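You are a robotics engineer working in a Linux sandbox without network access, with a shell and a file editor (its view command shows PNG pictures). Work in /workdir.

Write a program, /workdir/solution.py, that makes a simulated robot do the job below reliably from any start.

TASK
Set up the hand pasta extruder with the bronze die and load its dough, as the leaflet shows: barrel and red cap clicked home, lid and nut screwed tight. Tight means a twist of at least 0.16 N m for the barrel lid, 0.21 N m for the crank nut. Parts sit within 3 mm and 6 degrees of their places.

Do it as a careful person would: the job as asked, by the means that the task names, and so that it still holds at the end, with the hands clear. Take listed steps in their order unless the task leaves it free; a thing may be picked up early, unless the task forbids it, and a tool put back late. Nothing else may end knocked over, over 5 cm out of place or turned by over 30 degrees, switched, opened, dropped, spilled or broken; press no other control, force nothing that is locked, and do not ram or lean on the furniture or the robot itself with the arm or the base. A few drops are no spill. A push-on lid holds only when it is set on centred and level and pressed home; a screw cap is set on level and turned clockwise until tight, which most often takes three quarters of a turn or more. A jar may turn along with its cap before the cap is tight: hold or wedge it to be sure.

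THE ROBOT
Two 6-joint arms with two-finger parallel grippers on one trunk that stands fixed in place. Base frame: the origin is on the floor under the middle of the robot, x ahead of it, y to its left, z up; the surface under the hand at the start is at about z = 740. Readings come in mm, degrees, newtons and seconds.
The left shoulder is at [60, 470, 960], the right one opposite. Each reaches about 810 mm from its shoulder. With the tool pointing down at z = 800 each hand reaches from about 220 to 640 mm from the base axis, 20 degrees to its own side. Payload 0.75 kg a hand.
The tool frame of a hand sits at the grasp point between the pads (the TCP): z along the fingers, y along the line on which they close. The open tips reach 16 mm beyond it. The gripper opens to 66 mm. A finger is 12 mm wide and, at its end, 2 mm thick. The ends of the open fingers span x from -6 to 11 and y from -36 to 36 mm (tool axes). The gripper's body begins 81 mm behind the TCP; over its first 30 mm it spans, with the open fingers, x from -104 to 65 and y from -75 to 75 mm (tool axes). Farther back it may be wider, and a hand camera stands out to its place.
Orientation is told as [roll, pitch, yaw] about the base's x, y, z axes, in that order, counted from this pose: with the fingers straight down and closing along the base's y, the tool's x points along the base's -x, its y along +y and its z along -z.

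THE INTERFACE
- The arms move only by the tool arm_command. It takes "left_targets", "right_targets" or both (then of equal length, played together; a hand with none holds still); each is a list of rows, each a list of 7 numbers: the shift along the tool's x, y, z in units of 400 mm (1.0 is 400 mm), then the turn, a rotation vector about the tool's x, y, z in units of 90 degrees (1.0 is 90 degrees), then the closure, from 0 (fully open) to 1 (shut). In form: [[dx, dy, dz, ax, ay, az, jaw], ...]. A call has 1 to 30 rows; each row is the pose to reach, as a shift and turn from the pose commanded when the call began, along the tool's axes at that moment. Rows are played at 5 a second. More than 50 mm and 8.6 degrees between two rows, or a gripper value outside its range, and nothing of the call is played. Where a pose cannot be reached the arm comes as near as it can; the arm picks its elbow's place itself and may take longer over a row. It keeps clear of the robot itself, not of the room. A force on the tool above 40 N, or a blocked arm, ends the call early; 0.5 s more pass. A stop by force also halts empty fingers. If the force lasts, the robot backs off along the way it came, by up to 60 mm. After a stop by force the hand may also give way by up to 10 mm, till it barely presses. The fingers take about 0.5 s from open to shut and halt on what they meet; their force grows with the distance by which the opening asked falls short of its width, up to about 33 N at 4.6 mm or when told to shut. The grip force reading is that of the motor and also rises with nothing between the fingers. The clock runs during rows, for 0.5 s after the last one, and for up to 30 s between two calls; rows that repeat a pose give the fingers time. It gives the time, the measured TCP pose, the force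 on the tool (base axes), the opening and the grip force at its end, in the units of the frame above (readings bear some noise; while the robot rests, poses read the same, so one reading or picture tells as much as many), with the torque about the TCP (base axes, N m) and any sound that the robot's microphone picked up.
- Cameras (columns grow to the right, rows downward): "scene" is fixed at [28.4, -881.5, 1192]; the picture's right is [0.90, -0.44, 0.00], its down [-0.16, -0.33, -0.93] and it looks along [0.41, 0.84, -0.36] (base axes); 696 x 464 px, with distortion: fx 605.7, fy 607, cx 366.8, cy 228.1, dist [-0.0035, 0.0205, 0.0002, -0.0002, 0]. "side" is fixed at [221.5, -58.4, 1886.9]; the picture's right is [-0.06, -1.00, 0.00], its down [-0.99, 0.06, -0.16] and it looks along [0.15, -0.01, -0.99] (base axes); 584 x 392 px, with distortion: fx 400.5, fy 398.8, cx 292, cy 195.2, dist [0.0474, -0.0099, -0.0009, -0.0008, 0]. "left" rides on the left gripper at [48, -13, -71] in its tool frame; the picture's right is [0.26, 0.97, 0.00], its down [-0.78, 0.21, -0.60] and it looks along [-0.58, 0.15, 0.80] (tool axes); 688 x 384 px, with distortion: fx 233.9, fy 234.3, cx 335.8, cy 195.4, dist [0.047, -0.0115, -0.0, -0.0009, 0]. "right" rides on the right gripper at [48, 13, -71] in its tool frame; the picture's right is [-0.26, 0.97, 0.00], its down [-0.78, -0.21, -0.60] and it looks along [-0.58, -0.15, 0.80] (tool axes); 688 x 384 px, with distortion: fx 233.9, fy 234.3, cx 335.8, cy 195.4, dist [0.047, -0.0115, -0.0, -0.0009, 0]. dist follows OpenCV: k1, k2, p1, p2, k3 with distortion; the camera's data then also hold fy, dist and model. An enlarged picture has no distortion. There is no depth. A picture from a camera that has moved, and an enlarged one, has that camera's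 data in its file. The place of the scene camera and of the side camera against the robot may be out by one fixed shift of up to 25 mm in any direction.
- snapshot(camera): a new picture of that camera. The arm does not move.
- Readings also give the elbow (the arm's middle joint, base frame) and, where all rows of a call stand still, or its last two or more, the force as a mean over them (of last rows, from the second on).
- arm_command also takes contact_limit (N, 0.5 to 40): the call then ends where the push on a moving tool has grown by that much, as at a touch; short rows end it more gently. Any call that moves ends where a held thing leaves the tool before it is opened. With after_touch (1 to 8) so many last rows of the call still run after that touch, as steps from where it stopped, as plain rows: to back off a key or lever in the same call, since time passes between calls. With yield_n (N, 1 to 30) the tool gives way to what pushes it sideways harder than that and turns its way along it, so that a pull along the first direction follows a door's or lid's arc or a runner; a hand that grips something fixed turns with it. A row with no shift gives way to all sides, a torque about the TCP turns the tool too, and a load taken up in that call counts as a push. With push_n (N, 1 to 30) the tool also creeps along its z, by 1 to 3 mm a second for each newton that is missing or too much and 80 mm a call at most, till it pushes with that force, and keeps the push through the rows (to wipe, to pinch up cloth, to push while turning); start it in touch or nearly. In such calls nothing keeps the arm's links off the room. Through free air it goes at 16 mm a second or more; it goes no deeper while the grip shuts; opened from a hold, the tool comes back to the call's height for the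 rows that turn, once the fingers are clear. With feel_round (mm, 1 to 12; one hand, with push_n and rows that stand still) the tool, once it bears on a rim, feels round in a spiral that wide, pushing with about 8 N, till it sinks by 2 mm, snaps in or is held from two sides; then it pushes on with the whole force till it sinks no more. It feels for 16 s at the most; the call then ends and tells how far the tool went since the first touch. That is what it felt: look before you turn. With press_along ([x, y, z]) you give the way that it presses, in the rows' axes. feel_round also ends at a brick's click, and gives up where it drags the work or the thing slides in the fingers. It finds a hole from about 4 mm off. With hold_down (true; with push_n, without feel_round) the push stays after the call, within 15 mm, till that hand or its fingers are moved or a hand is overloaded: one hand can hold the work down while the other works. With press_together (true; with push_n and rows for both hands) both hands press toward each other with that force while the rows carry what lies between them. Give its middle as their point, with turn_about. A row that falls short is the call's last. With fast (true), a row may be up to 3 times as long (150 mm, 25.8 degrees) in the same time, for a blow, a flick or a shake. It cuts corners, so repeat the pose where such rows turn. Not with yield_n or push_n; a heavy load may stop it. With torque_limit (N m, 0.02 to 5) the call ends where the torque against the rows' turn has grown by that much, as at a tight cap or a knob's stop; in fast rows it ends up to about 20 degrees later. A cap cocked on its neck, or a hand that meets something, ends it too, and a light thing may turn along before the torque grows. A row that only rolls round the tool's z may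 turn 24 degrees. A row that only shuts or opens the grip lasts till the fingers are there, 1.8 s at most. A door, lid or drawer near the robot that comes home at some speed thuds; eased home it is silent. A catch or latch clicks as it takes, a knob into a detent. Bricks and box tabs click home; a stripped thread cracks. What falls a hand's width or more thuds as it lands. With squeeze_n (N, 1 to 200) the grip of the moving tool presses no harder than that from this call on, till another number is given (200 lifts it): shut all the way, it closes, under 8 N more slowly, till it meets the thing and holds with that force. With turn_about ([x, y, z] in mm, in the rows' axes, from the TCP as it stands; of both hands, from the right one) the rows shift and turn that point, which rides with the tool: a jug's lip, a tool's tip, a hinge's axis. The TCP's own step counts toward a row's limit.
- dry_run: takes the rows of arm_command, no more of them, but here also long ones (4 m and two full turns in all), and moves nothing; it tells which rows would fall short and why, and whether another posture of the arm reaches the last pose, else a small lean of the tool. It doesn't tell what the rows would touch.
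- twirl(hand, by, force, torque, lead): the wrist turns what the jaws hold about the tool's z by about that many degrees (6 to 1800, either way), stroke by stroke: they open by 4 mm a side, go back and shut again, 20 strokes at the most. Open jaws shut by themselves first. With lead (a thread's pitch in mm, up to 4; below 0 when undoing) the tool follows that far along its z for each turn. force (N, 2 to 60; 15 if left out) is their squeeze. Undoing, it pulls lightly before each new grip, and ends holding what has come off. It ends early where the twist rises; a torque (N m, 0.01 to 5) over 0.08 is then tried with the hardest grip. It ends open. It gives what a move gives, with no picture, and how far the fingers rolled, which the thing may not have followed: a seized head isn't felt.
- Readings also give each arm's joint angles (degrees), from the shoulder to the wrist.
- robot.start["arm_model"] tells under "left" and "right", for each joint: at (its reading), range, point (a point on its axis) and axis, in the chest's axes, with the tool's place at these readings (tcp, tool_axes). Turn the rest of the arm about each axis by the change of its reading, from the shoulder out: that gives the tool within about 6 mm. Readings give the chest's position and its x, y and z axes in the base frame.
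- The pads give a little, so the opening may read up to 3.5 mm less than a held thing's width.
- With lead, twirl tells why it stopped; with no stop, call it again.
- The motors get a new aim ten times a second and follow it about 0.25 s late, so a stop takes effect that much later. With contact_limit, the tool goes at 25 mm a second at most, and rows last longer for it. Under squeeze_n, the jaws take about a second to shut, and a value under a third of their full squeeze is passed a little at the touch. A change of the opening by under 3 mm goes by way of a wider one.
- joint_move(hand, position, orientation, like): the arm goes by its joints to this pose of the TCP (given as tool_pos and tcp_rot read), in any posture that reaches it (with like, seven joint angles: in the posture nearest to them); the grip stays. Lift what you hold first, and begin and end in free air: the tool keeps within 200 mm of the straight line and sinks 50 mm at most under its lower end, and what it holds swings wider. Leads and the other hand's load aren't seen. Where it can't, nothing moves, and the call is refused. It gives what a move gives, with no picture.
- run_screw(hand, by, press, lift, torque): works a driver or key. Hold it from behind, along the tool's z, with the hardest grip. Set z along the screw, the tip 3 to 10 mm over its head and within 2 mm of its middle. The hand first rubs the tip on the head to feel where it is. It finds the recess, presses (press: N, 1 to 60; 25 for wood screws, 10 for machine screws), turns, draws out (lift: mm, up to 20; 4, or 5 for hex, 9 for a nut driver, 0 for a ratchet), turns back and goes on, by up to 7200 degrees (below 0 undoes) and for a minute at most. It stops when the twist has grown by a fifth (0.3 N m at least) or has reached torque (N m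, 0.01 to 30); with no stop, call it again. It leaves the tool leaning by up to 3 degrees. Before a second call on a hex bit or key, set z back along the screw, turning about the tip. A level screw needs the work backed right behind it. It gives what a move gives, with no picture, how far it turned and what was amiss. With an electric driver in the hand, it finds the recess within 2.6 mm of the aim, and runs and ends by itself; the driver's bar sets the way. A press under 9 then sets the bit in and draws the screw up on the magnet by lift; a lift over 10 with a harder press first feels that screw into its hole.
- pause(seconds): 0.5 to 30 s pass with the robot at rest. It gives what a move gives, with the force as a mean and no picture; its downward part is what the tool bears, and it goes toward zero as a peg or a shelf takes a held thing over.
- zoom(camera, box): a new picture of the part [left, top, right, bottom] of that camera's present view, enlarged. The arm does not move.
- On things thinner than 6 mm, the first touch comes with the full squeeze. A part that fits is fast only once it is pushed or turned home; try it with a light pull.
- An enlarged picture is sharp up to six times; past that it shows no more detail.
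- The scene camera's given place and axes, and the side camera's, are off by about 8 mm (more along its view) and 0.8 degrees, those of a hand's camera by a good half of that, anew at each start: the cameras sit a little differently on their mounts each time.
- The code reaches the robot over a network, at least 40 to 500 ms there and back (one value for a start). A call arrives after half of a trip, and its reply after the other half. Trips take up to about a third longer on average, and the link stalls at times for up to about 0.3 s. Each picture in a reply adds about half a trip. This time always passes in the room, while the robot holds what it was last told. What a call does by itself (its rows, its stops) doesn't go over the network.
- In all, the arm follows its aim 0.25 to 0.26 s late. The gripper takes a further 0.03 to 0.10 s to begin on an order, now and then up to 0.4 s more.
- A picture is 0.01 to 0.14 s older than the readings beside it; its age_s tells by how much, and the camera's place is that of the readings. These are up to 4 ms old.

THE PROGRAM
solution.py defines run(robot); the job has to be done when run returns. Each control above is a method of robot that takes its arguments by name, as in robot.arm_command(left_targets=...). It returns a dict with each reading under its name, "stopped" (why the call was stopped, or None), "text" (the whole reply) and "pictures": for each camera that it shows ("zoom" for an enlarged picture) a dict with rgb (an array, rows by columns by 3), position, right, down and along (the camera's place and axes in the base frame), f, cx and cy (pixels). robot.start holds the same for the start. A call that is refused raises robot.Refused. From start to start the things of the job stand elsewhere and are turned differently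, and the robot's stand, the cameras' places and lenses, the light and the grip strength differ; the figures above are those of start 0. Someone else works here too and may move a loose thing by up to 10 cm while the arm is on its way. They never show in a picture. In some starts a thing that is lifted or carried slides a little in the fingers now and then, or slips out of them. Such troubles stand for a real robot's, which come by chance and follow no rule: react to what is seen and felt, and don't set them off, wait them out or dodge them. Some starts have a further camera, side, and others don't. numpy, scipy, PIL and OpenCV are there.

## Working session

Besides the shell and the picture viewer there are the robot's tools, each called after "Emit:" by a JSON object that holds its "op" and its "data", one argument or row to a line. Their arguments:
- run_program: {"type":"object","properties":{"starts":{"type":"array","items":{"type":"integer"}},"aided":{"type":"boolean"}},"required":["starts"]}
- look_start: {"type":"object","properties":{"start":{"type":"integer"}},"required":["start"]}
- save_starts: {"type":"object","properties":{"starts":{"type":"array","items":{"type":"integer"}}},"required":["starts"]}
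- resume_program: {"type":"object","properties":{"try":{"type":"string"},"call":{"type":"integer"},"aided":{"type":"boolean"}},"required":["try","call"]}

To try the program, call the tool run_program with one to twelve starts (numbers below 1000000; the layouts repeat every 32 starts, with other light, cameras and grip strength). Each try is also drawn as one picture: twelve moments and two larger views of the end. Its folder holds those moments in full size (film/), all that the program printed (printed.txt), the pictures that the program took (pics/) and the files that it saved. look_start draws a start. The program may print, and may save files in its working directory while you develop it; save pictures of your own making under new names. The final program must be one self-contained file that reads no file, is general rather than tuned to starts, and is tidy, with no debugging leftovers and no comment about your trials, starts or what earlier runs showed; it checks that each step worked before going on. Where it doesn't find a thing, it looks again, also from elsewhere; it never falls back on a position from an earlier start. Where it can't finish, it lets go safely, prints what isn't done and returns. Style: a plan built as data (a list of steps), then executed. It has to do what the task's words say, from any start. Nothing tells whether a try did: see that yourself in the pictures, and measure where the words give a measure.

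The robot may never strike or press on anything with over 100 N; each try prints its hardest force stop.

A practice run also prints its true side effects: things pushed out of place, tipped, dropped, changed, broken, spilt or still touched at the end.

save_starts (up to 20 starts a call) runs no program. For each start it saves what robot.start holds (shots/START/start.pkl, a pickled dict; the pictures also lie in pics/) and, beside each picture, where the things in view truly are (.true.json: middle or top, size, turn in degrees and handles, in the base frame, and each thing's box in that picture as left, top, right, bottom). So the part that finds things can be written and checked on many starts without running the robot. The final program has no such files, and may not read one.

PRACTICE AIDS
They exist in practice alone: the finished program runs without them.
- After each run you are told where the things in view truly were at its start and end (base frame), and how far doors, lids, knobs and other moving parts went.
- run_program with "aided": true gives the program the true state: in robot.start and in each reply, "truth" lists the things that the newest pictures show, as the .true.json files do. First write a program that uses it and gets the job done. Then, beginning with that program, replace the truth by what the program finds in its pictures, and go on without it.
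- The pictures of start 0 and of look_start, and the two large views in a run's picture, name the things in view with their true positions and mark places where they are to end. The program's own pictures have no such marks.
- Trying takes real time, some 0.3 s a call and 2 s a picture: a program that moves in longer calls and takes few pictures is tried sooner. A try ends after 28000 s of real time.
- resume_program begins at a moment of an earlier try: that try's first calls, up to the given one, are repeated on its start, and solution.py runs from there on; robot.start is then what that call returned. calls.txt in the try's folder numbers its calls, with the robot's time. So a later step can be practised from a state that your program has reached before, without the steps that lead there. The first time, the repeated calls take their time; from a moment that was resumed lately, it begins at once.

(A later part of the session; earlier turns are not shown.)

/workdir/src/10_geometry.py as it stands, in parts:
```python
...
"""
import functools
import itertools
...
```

```bash
cd /workdir && sed -i 's/^import functools/import contextlib\nimport functools/' src/10_geometry.py && sed -n 26,200p src/10_geometry.py && cat src/50_parts.py src/55_search.py
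```

```text
class Trouble(Exception):
    """A step did not work."""


class Stopped(Trouble):
    """The robot ended a move early."""


# ---------------------------------------------------------------- geometry

def shift(x=0.0, y=0.0, z=0.0):
    pose = np.eye(4)
    pose[:3, 3] = x, y, z
    return pose


def turn(axis, angle):
    """A turn about the x, y or z axis; an array of angles gives an array of poses."""
    i, j = {"x": (1, 2), "y": (2, 0), "z": (0, 1)}[axis]
    a = np.radians(angle)
    pose = np.zeros(np.shape(a) + (4, 4)) + np.eye(4)
    pose[..., i, i] = pose[..., j, j] = np.cos(a)
    pose[..., j, i] = np.sin(a)
    pose[..., i, j] = -np.sin(a)
    return pose


def inv(pose):
    return np.linalg.inv(pose)


def carry(pose, points):
    """Points of a frame, seen from outside it."""
    points = np.asarray(points, float)
    if pose.ndim == 2:
        return points @ pose[:3, :3].T + pose[:3, 3]
    return points @ np.swapaxes(pose[..., :3, :3], -1, -2) + pose[..., None, :3, 3]


def nudged(pose, step):
    """The pose shifted by step[:3] and turned about its own origin by the vector step[3:]."""
    new = pose.copy()
    new[:3, :3] = Rotation.from_rotvec(step[3:], degrees=True).as_matrix() @ pose[:3, :3]
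    new[:3, 3] += step[:3]
    return new


def gap(pose, goal):
    """The step that nudges a pose to the goal."""
    spin = Rotation.from_matrix(goal[:3, :3] @ pose[:3, :3].T).as_rotvec(degrees=True)
    return np.r_[goal[:3, 3] - pose[:3, 3], spin]


def unit(vectors):
    return vectors / (norm(vectors, axis=-1, keepdims=True) + 1e-12)


def wrap(angle, period=360.0):
    return (angle + period / 2) % period - period / 2


def bearing(vector):
    return np.degrees(np.arctan2(vector[..., 1], vector[..., 0]))


def lean(pose):
    """The angle between a frame's z axis and the vertical."""
    return np.degrees(np.arccos(np.clip(pose[..., 2, 2], -1, 1)))


def aligning(a, b):
    """The least turn that takes direction a to direction b."""
    axis = np.cross(a, b)
    return nudged(np.eye(4), np.r_[0, 0, 0, unit(axis) * np.degrees(np.arctan2(norm(axis), np.dot(a, b)))])


def middles(length, step):
    """Evenly spread fractions of a length, about one step apart."""
    count = max(1, int(length / step + 0.43))
    return (np.arange(count) + 0.5) / count
# ---------------------------------------------------------------- the parts

TILTS = np.arange(-150, 151, 5.0)
ALL_ROUND = np.arange(0, 360, 15.0)


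class Grip:
    """A place at which a part is held: tool poses in the part's frame, by tilt and heading.

    The fingertips reach `past` mm beyond the place, but stay above the height `low`.
    """

    def __init__(self, place, width, headings=ALL_ROUND, past=7.0, low=-99.0, squeeze=200, cost=0.0, play=6.0):
        self.place, self.width, self.squeeze, self.cost = np.array(place, float), width, squeeze, cost
        self.opening = min(width + 2 * play, 66.0)
        self.poses = pointing(place, np.array(headings, float), TILTS[:, None]) @ shift(-2, 0, past - 16)
        lowest = carry(self.poses, [(-4, 0, 16), (8, 0, 16)])[..., 2].min(-1)
        self.poses[..., 2, 3] += np.maximum(low - lowest, 0)


class Kind:
    """A sort of thing. `period` is the turn about its axis after which it fits the same; 0 if it is round."""

    def __init__(self, colour, solids, period, *grips):
        self.colour, self.shape, self.period, self.grips = colour, Shape(*solids), period, grips
        cells = self.shape.skin // np.clip(self.shape.radius / 6, 7, 14)
        self.probes = self.shape.skin[np.unique(cells, axis=0, return_index=True)[1]]

    def twins(self, pose):
        """All poses that fit like this one."""
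        return pose @ turn("z", np.arange(0, 360, self.period or 5))

    def rests(self):
        """The poses in which it stays on a level surface, found by letting it topple; upright comes first."""
        corners = self.shape.skin[ConvexHull(self.shape.skin).vertices] - self.shape.skin.mean(0)
        random, poses = np.random.default_rng(0), [np.eye(4)]
        for down in ((0, -1, 0), (0, 1, 0), (-1, 0, 0), (1, 0, 0), (0.02, 0, 1))[0 if self.period else 3:]:
            for size in np.geomspace(0.04, 0.002, 300):
                tries = unit(np.r_[[down], down + size * random.normal(size=(30, 3))])
                down = tries[(tries @ corners.T).max(1).argmin()]
            if all(-down @ pose[2, :3] < 0.95 for pose in poses):
                poses.append(self.lowered(aligning(down, -UP)))
        return poses

    def lowered(self, pose):
        return shift(z=-carry(pose, self.shape.skin)[:, 2].min()) @ pose


def peg(r, low, high, bevel, at=np.eye(4)):
    return Lathe([(0, low), (r, low), (r, high - bevel), (r - bevel, high), (0, high)], at)


def tube(inner, outer, low, high, at=np.eye(4)):
    return Lathe([(inner, low), (outer, low), (outer, high), (inner, high)], at)


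RAILS = 14.6    # the height at which the pan slides in
POST = shift(0, 87.9)
HOPPER = shift(64)
HANDLE = shift(85.8)
DIE = Lathe([(0, 0), (23.8, 0), (24.4, 0.6), (24.4, 7.4), (6.4, 7.8), (6.4, 20.7), (5.3, 21.8), (0, 21.8)])
BOW = [(6.6, 0, 2.1), (24.2, -30, 2.1), (103.7, -30, 2.1), (131, 0, 2.1)]

KINDS = {
    "stand": Kind("slate", [
        rounded_box((-80, 100), (-100, 112), (2.7, 14.6), 4.5),
        rounded_box((58, 91.6), (-19.9, 19.9), (9, 91.1), 3.9),
        Lathe([(20.6, 65.7), (33.9, 65.7), (33.9, 91), (26.7, 91), (25.5, 90.4), (25.5, 69.4), (20.6, 69.4)]),
        box((29, 60), (-14.9, 14.9), (69.9, 88.6)),
        Lathe([(0, 14.6), (7.9, 14.6), (7.9, 52.2), (4, 52.2), (4, 82.3), (3, 83.3), (0, 83.3)], POST),
        box((-71.4, 49.7), (52, 57.8), (14.6, 19.1)),
        box((-71.4, 49.7), (-57.8, -52), (14.6, 19.1))], 360),
    "pan": Kind("plain", [
        Lathe([(0, 0), *arc(3.9, 4.3, 4.3, -90, 0), (8.2, 20), (7, 20), *arc(5, 3.5, 2, 0, -90), (0, 1.5)],
              half=(41.8, 56.7))], 180,
        *[Grip((0, y, 12), 2, (0, 180), low=5) for y in (-64, 64)],
        *[Grip((x, y, 12), 2, (90, 270), low=5, cost=1.5) for x in (-49, 49) for y in (-40, 40)]),
    "wire arm": Kind("plain", [
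        tube(4.3, 8.9, 0.4, 19.7), peg(7.4, 0.2, 23.8, 2, shift(134.6)),
        *[rod(a, b, 2.3) for a, b in zip(BOW, BOW[1:])], unseen(rod(BOW[0], BOW[-1], 0.5))], 360,
        Grip((0, 0, 10), 17.8, past=6, low=3)),
    "die": Kind("bronze", [DIE], 0, Grip((0, 0, 16), 12.8, past=5, low=10, play=4)),
    "steel die": Kind("plain", [DIE], 0),
    "cap": Kind("red", [peg(8.4, 0.4, 16.1, 2)], 0, Grip((0, 0, 9), 17, past=6, low=3)),
    "barrel": Kind("pale", [
        Lathe([(20.2, 0), (24, 0), (24.9, 0.9), (24.9, 15.2), (31.1, 15.2), (31.1, 20.3), (25, 20.3), (25, 150),
               (20.2, 150)]),
        Lathe([(0, 27), (20.8, 27), (20.8, 105), (17.3, 105), (17.3, 30), (0, 30)], HOPPER),
        Hull([(x, y, z) for y in (-12.3, 12.3) for x, z in ((22, 22.8), (47, 22.8), (22, 60.6), (47, 86.2))])], 360,
        Grip((0, 0, 130), 50, past=10, play=8)),
    "funnel": Kind("pale", [
        Lathe([(21.6, 0.4), (24.6, 0.4), (24.6, 8), (29.6, 36), (26.4, 36), (17.4, 8), (21.6, 8)], crease=60)], 0,
        Grip((0, 0, 34), 57, past=10)),
    "auger": Kind("plain", [
        tube(0, 7, 0, 155.1), box((-4.7, 4.7), (-4.7, 4.7), (155.1, 175.6)), peg(2.7, 175.6, 188.8, 1),
        Flight(19.2, 4.3, 125.8, 24, 0, 2), box((-18, 18), (-2, 2), (0, 4)), box((-2, 2), (-18, 18), (0, 4))], 90,
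        Grip((0, 0, 148), 14)),
    "lid": Kind("pale", [
        Lathe([(26, 0.5), (29.5, 0.5), (29.5, 17.6), (11.9, 17.8), (11.9, 29.7), (7.7, 29.7), (7.7, 13), (26, 13)])], 0,
        Grip((0, 0, 10), 59, past=8, low=3)),
    "crank": Kind("plain", [
        tube(0, 10.9, 0, 21.6), box((8, 95.2), (-6.4, 6.4), (16, 21.7)),
        Lathe([(0, 21.7), (9.4, 21.7), (10.9, 23.7), (10.9, 61.7), (6.9, 65.7), (0, 65.7)], HANDLE)], 360,
        Grip((85.8, 0, 42), 21.8)),
    "nut": Kind("black", [Lathe([(0, 0.4), (14.1, 0.4), (14.1, 13.4), (11, 18), (0, 18)], crease=30)], 0,
                Grip((0, 0, 8), 28, past=9, low=2.5)),
    "ball": Kind("yellow", [Lathe([(0, 0), *arc(0, 15.3, 15.5, -75, 75, 11), (0, 30.6)])], 0,
                 Grip((0, 0, 15), 31, past=4, squeeze=8, play=4)),
    "pusher": Kind("pale", [
        Lathe([(0, 0), (14.6, 0), (16.1, 1.5), (16.1, 5.6), (0, 5.6)]), tube(0, 16.1, 40.5, 44.7),
        box((-15.5, 15.5), (-1.5, 1.5), (5.6, 40.5)), box((-1.5, 1.5), (-15.5, 15.5), (5.6, 40.5)),
        box((-6, 6), (-8, 8), (44.7, 54)), tube(14.4, 20.7, -5.9, 5.9, shift(z=72) @ turn("y", 90))], 180,
        Grip((0, 0, 88), 12, (90, 270), past=10), Grip((0, 0, 72), 41.4, (0, 180), cost=1)),
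    "board": Kind("floury", [box((-55, 55), (-35, 35), (0, 8))], 180),
    "block": Kind("beech", [box((-85, 85), (-38, 38), (0, 20))], 180),
    "leaflet": Kind("pale", [
        Hull([(x, y, z) for y in (-210, 210) for x, z in ((0, 0), (137, 265), (140, 263), (4, 0))], 6)], 360),
    "wall": Kind("plain", [Hull(list(itertools.product((-700, 700), (0, 100), (0, 900))), 200)], 360),
}
KINDS["ball"].rests = [np.eye(4)]


class Part(Body):
    """A thing on the table; its name ends with that of its kind."""

    def __init__(self, name, pose):
        self.kind = KINDS.get(name) or KINDS[name.split()[-1]]
        self.home = pose
        super().__init__(self.kind.shape, pose, name=name)

    def distance(self, points):
        return self.shape.distance(carry(inv(self.pose), points))

    @property
    def points(self):
        return carry(self.pose, self.kind.probes)
# ---------------------------------------------------------------- searching by colour

# Ranges of lightness, warmth and greenness (logarithmic), counted from those of the table's wood.
COLOURS = {
    "plain": ((-1.5, 3), (-1.4, -0.28), (-0.15, 0.1)),
    "pale": ((0.1, 3), (-1.4, -0.33), (-0.15, 0.1)),
    "black": ((-3, -0.05), (-1.4, -0.28), (-0.15, 0.1)),
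    "slate": ((-0.8, 0.65), (-1.4, -0.48), (-0.15, 0.1)),
    "red": ((-1.5, 1), (0, 2), (-2, -0.22)),
    "yellow": ((0.1, 2), (-0.25, 0.32), (0.09, 0.4)),
    "bronze": ((-1, 0.9), (0.22, 1.2), (0.05, 0.4)),
    "beech": ((0.25, 1.3), (-0.2, 0.2), (-0.02, 0.09)),
    "floury": ((0.3, 2), (-0.7, 0.2), (-0.1, 0.1)),
}
LEVELS = np.array([2, 7, 13, 20, 30, 42, 56, 72, 90, 110, 135, 160.0])


class Palette:
    """Which pixels of a view have which colour. Left out are the robot and, given the stand, all beyond the table."""

    def __init__(self, view, stand=None):
        self.view = view
        columns, rows = (np.arange(4, n, 8) for n in view.size)
        rays = view.rays(np.stack(np.meshgrid(columns, rows), -1)).reshape(-1, 3)
        ends = view.eye + rays * ((view.eye[2] - TABLE) / np.maximum(-rays[:, 2:], 0.1))
        robot = [screen for screen in view.screens if not isinstance(screen, Part)]
        free = cv2.erode(np.uint8(~screened(ends, view.eye, robot)).reshape(len(rows), -1), None)
        if stand:
            free *= (np.abs(carry(inv(stand.pose), ends)[:, :2] - TOP_MIDDLE) < TOP_HALF).all(1).reshape(free.shape)
        self.free = cv2.resize(free * 255, tuple(view.size), interpolation=cv2.INTER_NEAREST)
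        shades = np.log(cv2.GaussianBlur(view.rgb.astype(np.float32), (0, 0), 0.7) + 8)
        shades = shades @ np.float32([[0.3, 1, -0.5], [0.55, 0, 1], [0.15, -1, -0.5]])
        wood = shades[np.ix_(rows, columns)].reshape(-1, 3)
        wood = wood[(free.ravel() > 0) & (np.abs(wood[:, 1] - 0.55) < 0.3) & on_table(ends)]
        wood = np.median(wood, 0) if len(wood) > 20 else np.array([4.4, 0.47, 0.02])
        self.masks = {name: cv2.inRange(shades, *(np.array(ranges).T + wood)) & self.free
                      for name, ranges in COLOURS.items()}

    def leave_out(self, thing):
        """Strikes out the pixels of a thing that is known, but for vivid colours that it does not have."""
        kept = () if thing.name == "leaflet" else {"red", "yellow", "bronze"} - {thing.kind.colour}
        for solid in thing.shape.solids:
            pixels, depth = self.view.project(carry(thing.pose, solid.skin))
            if (depth > 20).any():
                outline = cv2.convexHull(np.int32(pixels[depth > 20].round()))
                for mask in [self.free] + [mask for colour, mask in self.masks.items() if colour not in kept]:
                    cv2.polylines(cv2.fillConvexPoly(mask, outline, 0), [outline], True, 0, 3)

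    def count(self, colour, points):
        """How many of the points have the colour, and how many are seen at all."""
        pixels = self.view.project(points)[0]
        where = tuple(np.int32(pixels[self.view.shows(pixels)] + 0.5).T[::-1])
        return np.count_nonzero([self.masks[colour][where], (self.masks[colour] | self.free)[where]], axis=1)

    def levels(self, colour, corner, cell, size):
        """For each cell of a grid and each height: whether it has the colour, and whether it is seen at all."""
        lens = np.array([[self.view.f, 0, self.view.centre[0]], [0, self.view.f, self.view.centre[1]], [0, 0, 1]])
        picture = np.dstack([self.masks[colour], self.masks[colour] | self.free])
        layers = []
        for z in LEVELS:
            plane = [[cell, 0, corner[0]], [0, cell, corner[1]], [0, 0, TABLE + z], [0, 0, 1]]
            mapping = lens @ inv(self.view.camera.pose)[:3] @ plane
            ahead = np.add.outer(np.arange(size[1]) * mapping[2, 1], np.arange(size[0]) * mapping[2, 0]) > -mapping[2, 2]
            layers.append(cv2.warpPerspective(picture, mapping, size, flags=cv2.WARP_INVERSE_MAP) * ahead[..., None])
        return np.array(layers, np.uint16)


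def on_table(points):
    return (np.abs(points[..., :2] - WORK_MIDDLE) < WORK_HALF).all(-1)


def places(kind, rest, palettes, middle=WORK_MIDDLE, half=WORK_HALF, count=4):
    """Likely (score, pose) of a thing that rests on the table in a given way, best first."""
    cell = 5.0 if kind.shape.radius > 95 else 2.5
    rest = shift(*-carry(rest, kind.shape.middle)[:2]) @ rest
    pad = int((kind.shape.radius + 6 * cell) / cell)
    size = np.int32(2 * np.ones(2) * half / cell) + 1
    corner = np.asarray(middle)[:2] - half
    hits = sum(palette.levels(kind.colour, corner - pad * cell, cell, tuple(size + 2 * pad)) for palette in palettes)
    votes = np.int16(100 * (hits[..., 0] + np.float32(20)) / (hits[..., 1] + np.float32(100)))

    random = np.random.default_rng(0)
    skin = carry(rest, random.permutation(kind.shape.skin)[:2500])
    skin = skin[skin[:, 2] < LEVELS[-1] + 12]
    around = random.choice(skin, 900) + 3 * cell * unit(random.normal(size=(900, 3)) * [1, 1, 0])
    inside, around = skin[:50], np.resize(around[cdist(around[:, :2], skin[:, :2]).min(1) > 2 * cell], (50, 3))
    points, signs = np.r_[inside, around], [1] * len(inside) + [-1] * len(around)
    layers = np.abs(points[:, 2:] - LEVELS).argmin(1)
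    period = 360 if lean(rest) > 1 else kind.period
    yaws = np.arange(0, period or 1, 6 if kind.shape.radius > 60 else 12)
    best, which = np.zeros(size[::-1], np.int16), np.zeros(size[::-1], np.int16)
    for yaw in yaws:
        total = np.zeros_like(best)
        for (i, j), k, sign in zip(np.int32(carry(turn("z", yaw), points)[:, :2] / cell + pad + 0.5), layers, signs):
            (np.add if sign > 0 else np.subtract)(total, votes[k, j:j + size[1], i:i + size[0]], total)
        which[total > best] = yaw
        best = np.maximum(best, total)
    found = []
    for _ in range(count):
        j, i = np.unravel_index(best.argmax(), best.shape)
        found.append((best[j, i] / 100 / len(inside),
                      shift(*(corner + cell * np.array([i, j])), TABLE) @ turn("z", float(which[j, i])) @ rest))
        cv2.circle(best, (int(i), int(j)), int(min(kind.shape.radius, 30) / cell), 0, -1)
    return found
```

```bash
cd /workdir && cat src/60_hand.py src/70_finding.py
```

```text
# ---------------------------------------------------------------- a hand

def finger_section(z):
    """The x and y ranges of the finger that lies on the +y side of shut jaws."""
    t = (16 - z) / 56
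    return (-4 - 16 * t, 8 + 16 * t), (0.3 + 2.2 * t, 2.2 + 19.8 * t)


FINGERS = [Shape(Hull([(x, side * y, z) for z in (16, -70) for x, y in itertools.product(*finger_section(z))], 3))
           for side in (1, -1)]
FINGER_SPHERES = np.array([(x, np.mean(ys), z, 0.55 * np.ptp(ys))
                           for z in (15, 12, 8, 3, -3, -10, -19, -30, -44, -62) for xs, ys in [finger_section(z)]
                           for x in np.linspace(xs[0] + 0.45 * np.ptp(ys), xs[1] - 0.45 * np.ptp(ys), 3)])
PALM = Spheres([(x, y, -98, 24) for x in (-9, 9) for y in (-58, -29, 0, 29, 58)],
               [(x, y, -85, 15) for x in (34, 54) for y in (-13, 13)],
               [(x, 0, z, 32) for x in (-45, -80) for z in (-116, -135)],
               [(0, 0, z, 46) for z in (-135, -165, -200)])
FOREARM = Spheres([(0, 0, z, 48) for z in range(0, 300, 40)])
UPPER_ARM = Spheres([(0, 0, z, 70) for z in (150, 220, 290)])
PLATFORM = Body(Shape(Hull(list(itertools.product((0, 162), (-580, 580), (785, 835))), 200)), np.eye(4))
SELF_BERTH = 22.0    # the robot halts a move that comes nearer to its own body
DOWN = np.array([0, 0, -1.0, 0, 0, 0])


def paced(count):
    """Fractions of a way that take about so many rows, with a soft start and end."""
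    rows = np.arange(int(count) + 3) + 1.0
    speeds = np.minimum(np.minimum(rows, rows[::-1]), 3)
    return np.cumsum(speeds) / speeds.sum()


def route(nodes, costs, clear):
    """A way from the first node to the second in few clear legs, or None."""
    passed = set()
    for _ in range(80):
        total, before = dijkstra(costs, indices=1, return_predecessors=True)
        if np.isinf(total[0]):
            break
        hops = [0]
        while hops[-1] != 1:
            hops.append(before[hops[-1]])
        for a, b in itertools.pairwise(hops):
            if (a, b) not in passed and not clear(nodes[a], nodes[b]):
                costs[a, b] = costs[b, a] = np.inf
                break
            passed.add((a, b))
        else:
            way = [nodes[0]]
            while len(hops) > 1:
                hops = hops[next(k for k in range(len(hops) - 1, 0, -1) if k == 1 or clear(way[-1], nodes[hops[k]])):]
                way.append(nodes[hops[0]])
            return way
    return None


class Hand:
    """One arm with its gripper and camera. Paths are arrays of joint readings; poses are true ones."""

    GIVE = np.array([1.33, 0.216, 0.252, 0.735, 1.55, 5.5])    # degrees for each N m
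    SWEEP = np.array([1, 1, 0.7, 0.35, 0.35, 0.2])            # how much room a turn of each joint takes

    def __init__(self, cell, side):
        self.cell, self.side = cell, side
        self.linkage = Linkage(cell.robot.start, side)
        self.lens = cell.robot.start["pictures"][side]
        self.frame = np.array(self.lens["rgb"].shape[1::-1], float)
        self.tool = Body(PALM, np.eye(4), name=side + " hand")
        self.limbs = [Body(shape, np.eye(4), name=side + " arm") for shape in (UPPER_ARM, FOREARM)]
        self.fingers = [Body(shape, np.eye(4), self.tool, side + " finger") for shape in FINGERS]
        self.camera = Body(None, np.eye(4), self.tool)
        self.bodies = [self.tool, *self.limbs, *self.fingers]
        self.held, self.grip, self.aim, self.jaw, self.failures = None, None, None, 0.0, []
        self.trim, self.trim_doubt = np.zeros((6, 3)), np.zeros((6, 3, 3)) + np.diag([0.02, 0.003, 0.05])
        self.read(cell.robot.start)

    @property
    def other(self):
        return next(hand for hand in self.cell.hands if hand is not self)

    def read(self, reply):
        self.reply = {key[len(self.side) + 1:]: value for key, value in reply.items() if key.startswith(self.side)}
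        self.joints = self.linkage.solve(inv(self.linkage.shoulder) @ read_pose(reply, self.side))
        self.width = self.reply["gripper_width"]
        self.update()

    def ghost(self, pose):
        """The bodies that the arm would fill with its tool at another pose."""
        links = self.linkage.links(np.nan_to_num(self.linkage.joints(pose)))
        return [Body(FOREARM, links[2]), Body(PALM, pose), *[Body(f.shape, pose @ f.local) for f in self.fingers]]

    def update(self):
        links = self.linkage.links(self.joints)
        self.limbs[0].pose, self.limbs[1].pose, self.tool.pose = links[1], links[2], links[5]
        self.camera.local = self.linkage.mount()
        self.fingers[0].local, self.fingers[1].local = shift(y=self.width / 2), shift(y=-self.width / 2)

    # ---- moving

    def sync(self):
        """Gives the arm a known aim at which it rests where it is; rows count from that aim."""
        self.aim = self.joints - self.linkage.sag(self.joints)[0] - self.trim[:, 0]
        pose = self.linkage.shoulder @ self.linkage.frames(self.aim)[-1]
        angles = Rotation.from_matrix(pose[:3, :3] @ DOWNWARD).as_euler("xyz", degrees=True)
        self.cell.call("joint_move", hand=self.side, position=pose[:3, 3].tolist(), orientation=angles.tolist(),
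                       like=self.reply["joint angles"])

    def send(self, aims, **options):
        if self.aim is None:
            self.sync()
        for k in range(0, len(aims), 30):
            steps = inv(self.linkage.frames(self.aim)[-1]) @ self.linkage.frames(aims[k:k + 30])[-1]
            spins = Rotation.from_matrix(steps[:, :3, :3]).as_rotvec(degrees=True)
            rows = np.c_[steps[:, :3, 3] / 400, spins / 90, np.full(len(steps), self.jaw)]
            reply = self.cell.call("arm_command", **{self.side + "_targets": rows.tolist()}, **options)
            if reply["stopped"]:
                self.sync()
                raise Stopped(reply["stopped"])
            self.aim = aims[k:k + 30][-1]

    def follow(self, path, wrench=None, **options):
        """Follows a path, leading each joint by its friction. A wrench (N, N m) is exerted on the way."""
        path = np.array(path)
        ways, last = [np.zeros(6)], self.joints
        for row in path:
            moves = np.abs(row - last) > 0.02
            ways.append(np.where(moves, np.sign(row - last), ways[-1]))
            last = np.where(moves, row, last)
        hang, stick = np.linspace(self.linkage.sag(path[0]), self.linkage.sag(path[-1]), len(path)).transpose(1, 0, 2)
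        rests = path - hang * (1 + self.trim[:, 2]) - self.trim[:, 0]
        aims = rests + ways[1:] * (stick + self.trim[:, 1])
        aims = np.vstack([aims, aims[-1], aims[-1]])
        if wrench is not None:
            levers = self.linkage.jacobian(path[-1], carry(self.linkage.tool(path[-1]), self.tip))
            ramp = middles(norm(wrench), 4.0)
            shares = np.r_[ramp, np.ones(len(aims)), ramp[::-2]]
            aims = np.pad(aims, ((len(ramp), len(ramp[::2])), (0, 0)), "edge")
            aims += np.outer(shares, (wrench * np.repeat([np.degrees(0.001), 1], 3)) @ levers * self.GIVE)
        q0 = self.joints  #dev
        self.send(np.vstack([aims, rests[-1]]), **options)
        record('moves', (self.side, q0, path[-6:], len(path), ways[-1], aims[-1], rests[-1], self.joints, self.held and self.held.name, wrench, self.trim.copy(), sys._getframe(2).f_code.co_name, sys._getframe(3).f_code.co_name))  #dev
        return ways[-1]

    def learn(self, misses, ways):
        """Corrects each joint's rest, friction and sag by where a free move ended."""
        effects = np.c_[np.ones(6), -ways, self.linkage.sag(self.joints)[0]]
        for miss, effect, trim, doubt in zip(misses, effects, self.trim, self.trim_doubt):
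            if effect[1]:
                gain = doubt @ effect / (effect @ doubt @ effect + 0.04)
                trim += gain * np.clip(miss, -0.5, 0.5)
                doubt -= np.outer(gain, effect @ doubt)

    @property
    def tip(self):
        """The point that has to be exact, in the tool's frame: a held part's foot, or the fingertips."""
        return self.held.local[:3, 3] if self.held else np.array([0, 0, 9.0])

    @property
    def softness(self):
        """The matrix that tells by how many mm the fingertips yield to a force in N."""
        levers = self.linkage.jacobian(self.joints, carry(self.tool.pose, self.tip))[:3]
        return levers * self.GIVE @ levers.T * np.degrees(0.001)

    def trace(self, poses, rows, wrench=None, **options):
        """Moves the tool through closely spaced poses in so many rows, but slower where a joint has to hurry."""
        path = self.linkage.joints(poses)
        steps = np.abs(np.diff(path, axis=0)).max(1)
        if self.linkage.slack(path)[1:].min() < min(-3, self.linkage.slack(path[0]) - 1) or not steps.max() < 30:
            raise Trouble(f"the {self.side} arm does not reach")
        times = np.r_[0, np.cumsum(np.maximum(steps / 9, (rows + 0.01) / len(steps)))]
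        when = times[-1] * paced(times[-1])
        self.follow(np.array([np.interp(when, times, joint) for joint in path.T]).T, wrench, **options)

    def glide(self, goal, pace=12.0, wrench=None):
        """Goes straight to a pose, by `pace` mm a row."""
        step = gap(self.tool.pose, goal)
        poses = np.array([nudged(self.tool.pose, step * share) for share in np.linspace(0, 1, 40)])
        self.trace(poses, max(norm(step[:3]) / pace, norm(step[3:]) / 5), wrench)

    def travel(self, goal):
        """Goes to a posture by a way that is clear."""
        path = []
        for start, end in itertools.pairwise(self.way_to(goal)):
            poses = self.linkage.tool(np.linspace(start, end, 9))
            steps = np.array([gap(a, b) for a, b in itertools.pairwise(poses)])
            rows = 8 * max(norm(steps[:, :3], axis=1).max() / 36, norm(steps[:, 3:], axis=1).max() / 7)
            path += list(start + np.outer(paced(max(rows, np.abs(end - start).max() / 9)), end - start))
        ways = self.follow(path)
        if not self.held:
            self.learn(self.joints - goal, ways)
        if np.abs(self.joints - goal).max() > 2.5:
            self.sync()
            raise Trouble(f"the {self.side} arm fell short")

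    def rise(self):
        """Lifts a hand that is near the table."""
        lift = min(TABLE + 200 - self.tool.pose[2, 3], 160) / 8
        posture = self.joints + np.array([0, -1, 0.1, 0, 0.6, 0]) * lift
        if lift > 3 and self.room([posture])[0] > 15:
            self.travel(posture)

    def open(self, width=66.0):
        if self.jaw != 1 - width / 66:
            self.jaw = 1 - width / 66
            self.wait(3)

    def engage(self, grip):
        """Readies the fingers for a grip."""
        self.grip = grip
        self.open(grip.opening)

    def shut(self, squeeze):
        self.jaw = 1.0
        self.wait(5, squeeze_n=squeeze)

    def wait(self, rows, **options):
        if self.aim is None:
            self.sync()
        self.send(np.tile(self.aim, (rows, 1)), **options)

    # ---- keeping clear

    def room(self, path, things=None, width=None, floor=None):
        """For each posture, how near the arm and its load come to the things (30 mm at most).

        With a width, the hand is taken to be empty and that far open.
        """
        links = self.linkage.links(np.nan_to_num(path))
        finger = FINGER_SPHERES + [0, (width or self.width) / 2, 0, 0]
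        tool = [PALM.rows, finger, finger * [1, -1, 1, 1]]
        if self.held and not width:
            tool.append(np.pad(carry(self.held.local, self.held.kind.probes), ((0, 0), (0, 1))))
        if things is None:
            things, floor = self.cell.but(self.held) + self.other.bodies, self.cell.floor
        places, sizes = np.array([thing.middle for thing in things]), np.array([t.shape.radius for t in things])
        berths = [0 if isinstance(thing, Part) else SELF_BERTH for thing in things]
        room = np.full(len(path), 30.0)
        for link, rows in [(links[2], FOREARM.rows)] + [(links[5], rows) for rows in tool]:
            group = Spheres(rows)
            centres = carry(link, group.centres)
            room = np.minimum(room, (centres[..., 2] - group.radii).min(1) - (floor or 0))
            near = cdist(carry(link, [group.middle])[:, 0], places) < sizes + berths + group.radius + 30
            for thing, berth, which in zip(things, berths, near.T):
                if which.any():
                    away = thing.shape.distance(carry(inv(thing.pose), centres[which].reshape(-1, 3))) - berth
                    room[which] = np.minimum(room[which], (away.reshape(which.sum(), -1) - group.radii).min(1))
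        return np.where(self.linkage.slack(path) < -3, -99, room)

    def way_to(self, goal, margin=15.0):
        """Postures from here to the goal between which the arm keeps clear."""
        random, ends = self.cell.random, np.array([self.joints, goal])
        tight = np.minimum(self.room(ends), margin) - 1

        def clear(a, b):
            path = np.linspace(a, b, int(norm((b - a) * self.SWEEP) / 1.2) + 3)
            need = np.minimum((tight + 0.7 * cdist(path * self.SWEEP, ends * self.SWEEP)).min(1), margin)
            return all((self.room(path[k::4]) >= need[k::4]).all() for k in (2, 0, 1, 3) if k < len(path))

        if clear(*ends):
            return ends
        for count, spread in ((300, 1.3), (1500, 2.0)):
            detours = random.uniform([-20, -35, -25, -15, -20, -20], [20, 3, 35, 15, 12, 20], (count, 6))
            detours[:, 4] -= detours[:, 1] + detours[:, 2]
            shares = np.clip(random.uniform(-0.2, 1.2, (count, 1)), 0, 1)
            detours = ends[0] + shares * (goal - ends[0]) + detours * random.uniform(0.1, spread, (count, 1))
            nodes = np.r_[ends, detours[(self.room(detours) > margin) & (self.linkage.slack(detours) > 0)]]
            way = route(nodes, cdist(nodes * self.SWEEP, nodes * self.SWEEP) ** 2 + 20, clear)
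            if way:
                return way
        raise Trouble(f"no clear way for the {self.side} arm")

    def strain(self, path):
        """How awkward postures are; infinite where out of reach."""
        slack = self.linkage.slack(path)
        cost = (np.maximum(12 - slack, 0) / 8) ** 2 + (path[..., 3] / 130) ** 2 + (path[..., 5] / 200) ** 2
        return np.where(slack > 0, cost, np.inf)

    # ---- looking

    def pixels(self, points):
        """Where points of the camera's frame lie in its own, distorted picture."""
        flat = np.clip(points[:, :2] / np.maximum(points[:, 2:], 10), -1.6, 1.6)
        spread = (flat ** 2).sum(1, keepdims=True)
        flat = flat * (1 + self.lens["dist"][0] * spread + self.lens["dist"][1] * spread ** 2)
        return [self.lens["cx"], self.lens["cy"]] + self.lens["f"] * flat

    def zoom(self, points=None, border=6.0):
        """A view that just takes in the points with a border in mm; without points, all that the camera sees."""
        low, high = np.zeros(2), self.frame
        if points is not None:
            local, border = carry(inv(self.camera.pose), points), np.array([border, border, 0])
            low, high = np.clip([self.pixels(local - border).min(0), self.pixels(local + border).max(0)], low, high)
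            half = np.maximum(high - low, self.frame / 6) / 2
            middle = np.clip((low + high) / 2, half, self.frame - half)
            low, high = middle - half, middle + half
        frame = np.clip([low, high], 0, self.frame).round(1).ravel().tolist()
        picture = self.cell.robot.zoom(camera=self.side, box=frame)["pictures"]["zoom"]
        robot = [Body(body.shape, body.pose) for body in self.fingers + self.other.bodies]
        return View(picture, Body(None, self.camera.pose), robot + self.cell.things)

    def vantage(self, points, distance, slope, across=None, unlike=(), ignore=(), avoid=()):
        """A clear posture from which the camera sees the points, at about this distance and downward slope.

        A view at right angles to the direction `across` is preferred, and a posture `unlike` the given ones.
        """
        heading, tilt, roll, ahead, aside, scale = self.cell.random.uniform(
            [-180, -45, -1, 10, -10, 0.85], [180, 80, 1, 38, 10, 2.2], (8000, 6)).T
        poses = pointing((0, 0, 0), heading, tilt, roll * (45 if slope < 65 else 170))
        sights = (poses @ turn("y", -ahead) @ turn("x", aside))[:, :3, 2]
        eyes = (points.min(0) + points.max(0)) / 2 - sights * distance * scale[:, None]
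        poses[:, :3, 3] = eyes - (poses @ self.camera.local)[:, :3, 3]
        postures = self.linkage.joints(poses)
        costs = self.strain(postures) + ((np.degrees(np.arcsin(-sights[:, 2])) - slope) / 15) ** 2 + 2 * scale
        postures = np.nan_to_num(postures)
        costs += np.abs(postures - self.joints).max(1) / 90
        if across is not None:
            costs += 4 * (sights @ unit(across)) ** 2
        if len(unlike):
            costs += 200 / (cdist(postures, unlike).min(1) + 10)
        best = np.argsort(costs)[:min(200, np.isfinite(costs).sum())]
        things = self.cell.but() + self.other.bodies + list(avoid)
        best = best[self.room(postures[best], things, floor=self.cell.floor) > 15][:40] if len(best) else best
        if not len(best):
            raise Trouble(f"no place to look from for the {self.side} hand")
        screens = [thing for thing in self.cell.things + self.other.bodies if thing not in ignore]
        some = points[::len(points) // 40 + 1]
        choice, least = None, np.inf
        for k in best:
            if costs[k] < least:
                fingers = [Body(finger.shape, poses[k] @ finger.local) for finger in self.fingers]
                pixels = self.pixels(carry(inv(poses[k] @ self.camera.local), some))
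                outside = ((pixels < 12) | (pixels > self.frame - 12)).any(1)
                cost = costs[k] + 12 * (outside | screened(some, eyes[k], screens + fingers)).mean()
                choice, least = (k, cost) if cost < least else (choice, least)
        return postures[choice]


class Cell:
    """The robot and all that is known about the things in front of it."""

    def __init__(self, robot):
        self.robot, self.things, self.missing, self.heard = robot, [], [], ""
        self.floor = TABLE + 210    # the hands stay above the tallest part until all parts are found
        self.random = np.random.default_rng(0)
        self.hands = [Hand(self, "left"), Hand(self, "right")]

    def __getitem__(self, name):
        return next((thing for thing in self.things + self.missing if thing.name == name), None)

    def note(self, part, found=True):
        """Lists a part as one whose place is known, or as missing."""
        self.things[:] = [thing for thing in self.things if thing is not part] + [part] * found
        self.missing[:] = [thing for thing in self.missing if thing is not part] + [part] * (not found)

    def loose_parts(self, near):
        """The other parts of the extruder that still lie about, the nearest to a part first."""
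        parts = [thing for thing in self.things if thing.kind.grips and not thing.rides and thing.name != near.name]
        return sorted(parts, key=lambda part: norm(part.middle - near.middle) - part.shape.radius)

    def but(self, *left_out):
        """All that is in the way, apart from the arms and the given things."""
        return [thing for thing in self.things if thing not in left_out] + [PLATFORM]

    def call(self, name, **arguments):
        try:
            reply = getattr(self.robot, name)(**arguments)
        except self.robot.Refused as refusal:
            raise Trouble(f"the robot refused a move ({refusal})") from None
        for hand in self.hands:
            hand.read(reply)
        self.heard += "".join(line for line in reply["text"].splitlines() if line.startswith("heard"))
        return reply
# ---------------------------------------------------------------- finding things

OVERLOOKS = [((330, 430, 1070), (-20, 0, 22)), ((500, 310, 1060), (24, 4, -14)), ((300, 140, 1080), (-18, 4, 26))]
PARKING = (290, 500, 1090)
TIP = [*itertools.product((-2.1, 7.8), (33.3, 35.3), [17.3]), *itertools.product((-9.5, 14.9), (34.5, 45.2), [-12.7])]
OPEN_TIPS = [Body(Shape(Hull(np.multiply(TIP, [1, side, 1]), 1)), np.eye(4)) for side in (1, -1)]


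def own_side(hand, place):
    return np.multiply(place, [1, 1 if hand.side == "left" else -1, 1])


def park(hand):
    posture = hand.linkage.joints(pointing(own_side(hand, PARKING), 0, 10))
    if np.abs(posture - hand.joints).max() > 5:
        hand.travel(posture)


def go(hand, pose):
    """Takes the tool to a pose by a clear way; the other arm makes room if it has to."""
    posture = hand.linkage.joints(pose)
    if hand.room([posture], hand.other.bodies)[0] < 30 or norm(pose[:3, 3] - hand.other.tool.middle) < 270:
        park(hand.other)
    try:
        hand.travel(posture)
    except Stopped:
        raise
    except Trouble:
        park(hand.other)
        hand.travel(posture)


def overlook(hand):
    """Wide views of the table from above, each with the posture in which it was taken."""
    park(hand.other)
    hand.open()
    shots = []
    for place, tilts in OVERLOOKS:
        postures = hand.linkage.joints(pointing(own_side(hand, place), 0, tilts))
        for posture in postures[hand.room(postures) > 20]:
            hand.travel(posture)
            shots.append((hand.joints, hand.zoom()))
    return shots


def sight_stand(hand, guess):
    """The stand's pose as this hand sees it, the camera's pose against it, and the covariance of that."""
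    stand, known = Part("stand", guess), len(hand.linkage.sightings)
    view = hand.zoom(stand.points, 20 if known > 2 else 50)
    view.screens = [screen for screen in view.screens if screen.name != "stand"]
    spot = places(stand.kind, np.eye(4), [Palette(view)], stand.middle, 70, 1)[0][1] @ shift(*stand.shape.middle)
    yaws = [bearing(guess[:, 0])] if known else sorted(wrap(bearing(spot[:, 0]) + np.arange(0, 360, 90)), key=abs)
    believed = view.camera.pose
    for dx, dy, yaw in itertools.product((0, -18, 18), (0, -18, 18), yaws):
        stand.pose = shift(dx, dy) @ shift(*spot[:3, 3]) @ turn("z", yaw) @ shift(*-stand.shape.middle)
        view.camera.pose = believed
        fit([(view, stand)], {stand: loose(15, 8, 2, 8)}, (16, 10, 6))
        level = shift(*stand.pose[:2, 3], TABLE) @ turn("z", bearing(stand.pose[:, 0]))
        stand.pose, view.camera.pose = level, level @ inv(stand.pose) @ believed
        spread = fit([(view, stand)], {view.camera: loose(30, 30, 5, 5)}, (5, 3, 1.5, 0.8), 600)[view.camera]
        if Outline(view, stand, 600).support() > 0.62:
            return stand.pose, view.camera.pose, 4 * spread
    raise Trouble("the stand is not made out")


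def sight_fingers(hand, views):
    """The camera's place on the hand, told by the open fingertips in the mean of some wide views."""
    view, fits = views[0], []
    picture = dict(rgb=np.mean([view.rgb for view in views], 0), f=view.f, cx=view.centre[0], cy=view.centre[1])
    for offset in (-4, 0, 4):
        view = View(picture, Body(None, shift(-offset / 2, 0, offset) @ hand.linkage.mount()))
        fit([(view, tip) for tip in OPEN_TIPS], {view.camera: loose(5)}, (3, 2, 1, 0.6, 0.4))
        fits.append((sum(Outline(view, tip).support(0.2) for tip in OPEN_TIPS), *view.eye))
    return max(fits)[1:]


def calibrate(hand, shots):
    """Finds the stand and looks at it from several postures to learn the arm's errors."""
    cell, linkage = hand.cell, hand.linkage
    guesses = [pose for _, pose in places(KINDS["stand"], np.eye(4), [Palette(view) for _, view in shots], count=3)]
    for attempt in range(18):
        stand = cell["stand"] if linkage.sightings else Part("stand", guesses[attempt // 2 % 3])
        visited = [joints for joints, _, _ in linkage.sightings]
        hand.travel(hand.vantage(stand.points, 360 - 12 * len(visited), 55, ignore=cell.things, unlike=visited))
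        try:
            seen, camera, spread = sight_stand(hand, stand.pose)
        except Trouble:
            continue
        if not cell["stand"]:
            cell.things.append(Part("stand", seen))
        linkage.calibrate(hand.joints, cell["stand"].pose @ inv(seen) @ camera, spread)
        hand.update()
        if len(linkage.sightings) == 8:
            return linkage.remount(sight_fingers(hand, [view for _, view in shots]))
    raise Trouble("the stand is not found")


def get_bearings(cell):
    """Surveys the table and calibrates both arms. Returns the survey's views."""
    shots = {}
    for hand in cell.hands:
        shots[hand] = overlook(hand)
        calibrate(hand, shots[hand])
    left, right = (hand.linkage.base()[:2, 3] for hand in cell.hands)
    drawn = np.mean([hand.linkage.shoulder[:2, 3] for hand in cell.hands], 0)
    correction = shift(*drawn) @ turn("z", 90 - bearing(left - right)) @ shift(*-(left + right) / 2)
    cell["stand"].pose = correction @ cell["stand"].pose
    for hand in cell.hands:
        hand.linkage.recentre(correction)
        hand.update()
        for joints, view in shots[hand]:
            tool = hand.linkage.tool(joints)
            view.camera.pose = tool @ hand.camera.local
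            view.screens[:2] = [Body(finger.shape, tool @ finger.local) for finger in hand.fingers]
    return [view for hand in cell.hands for _, view in shots[hand]]
```

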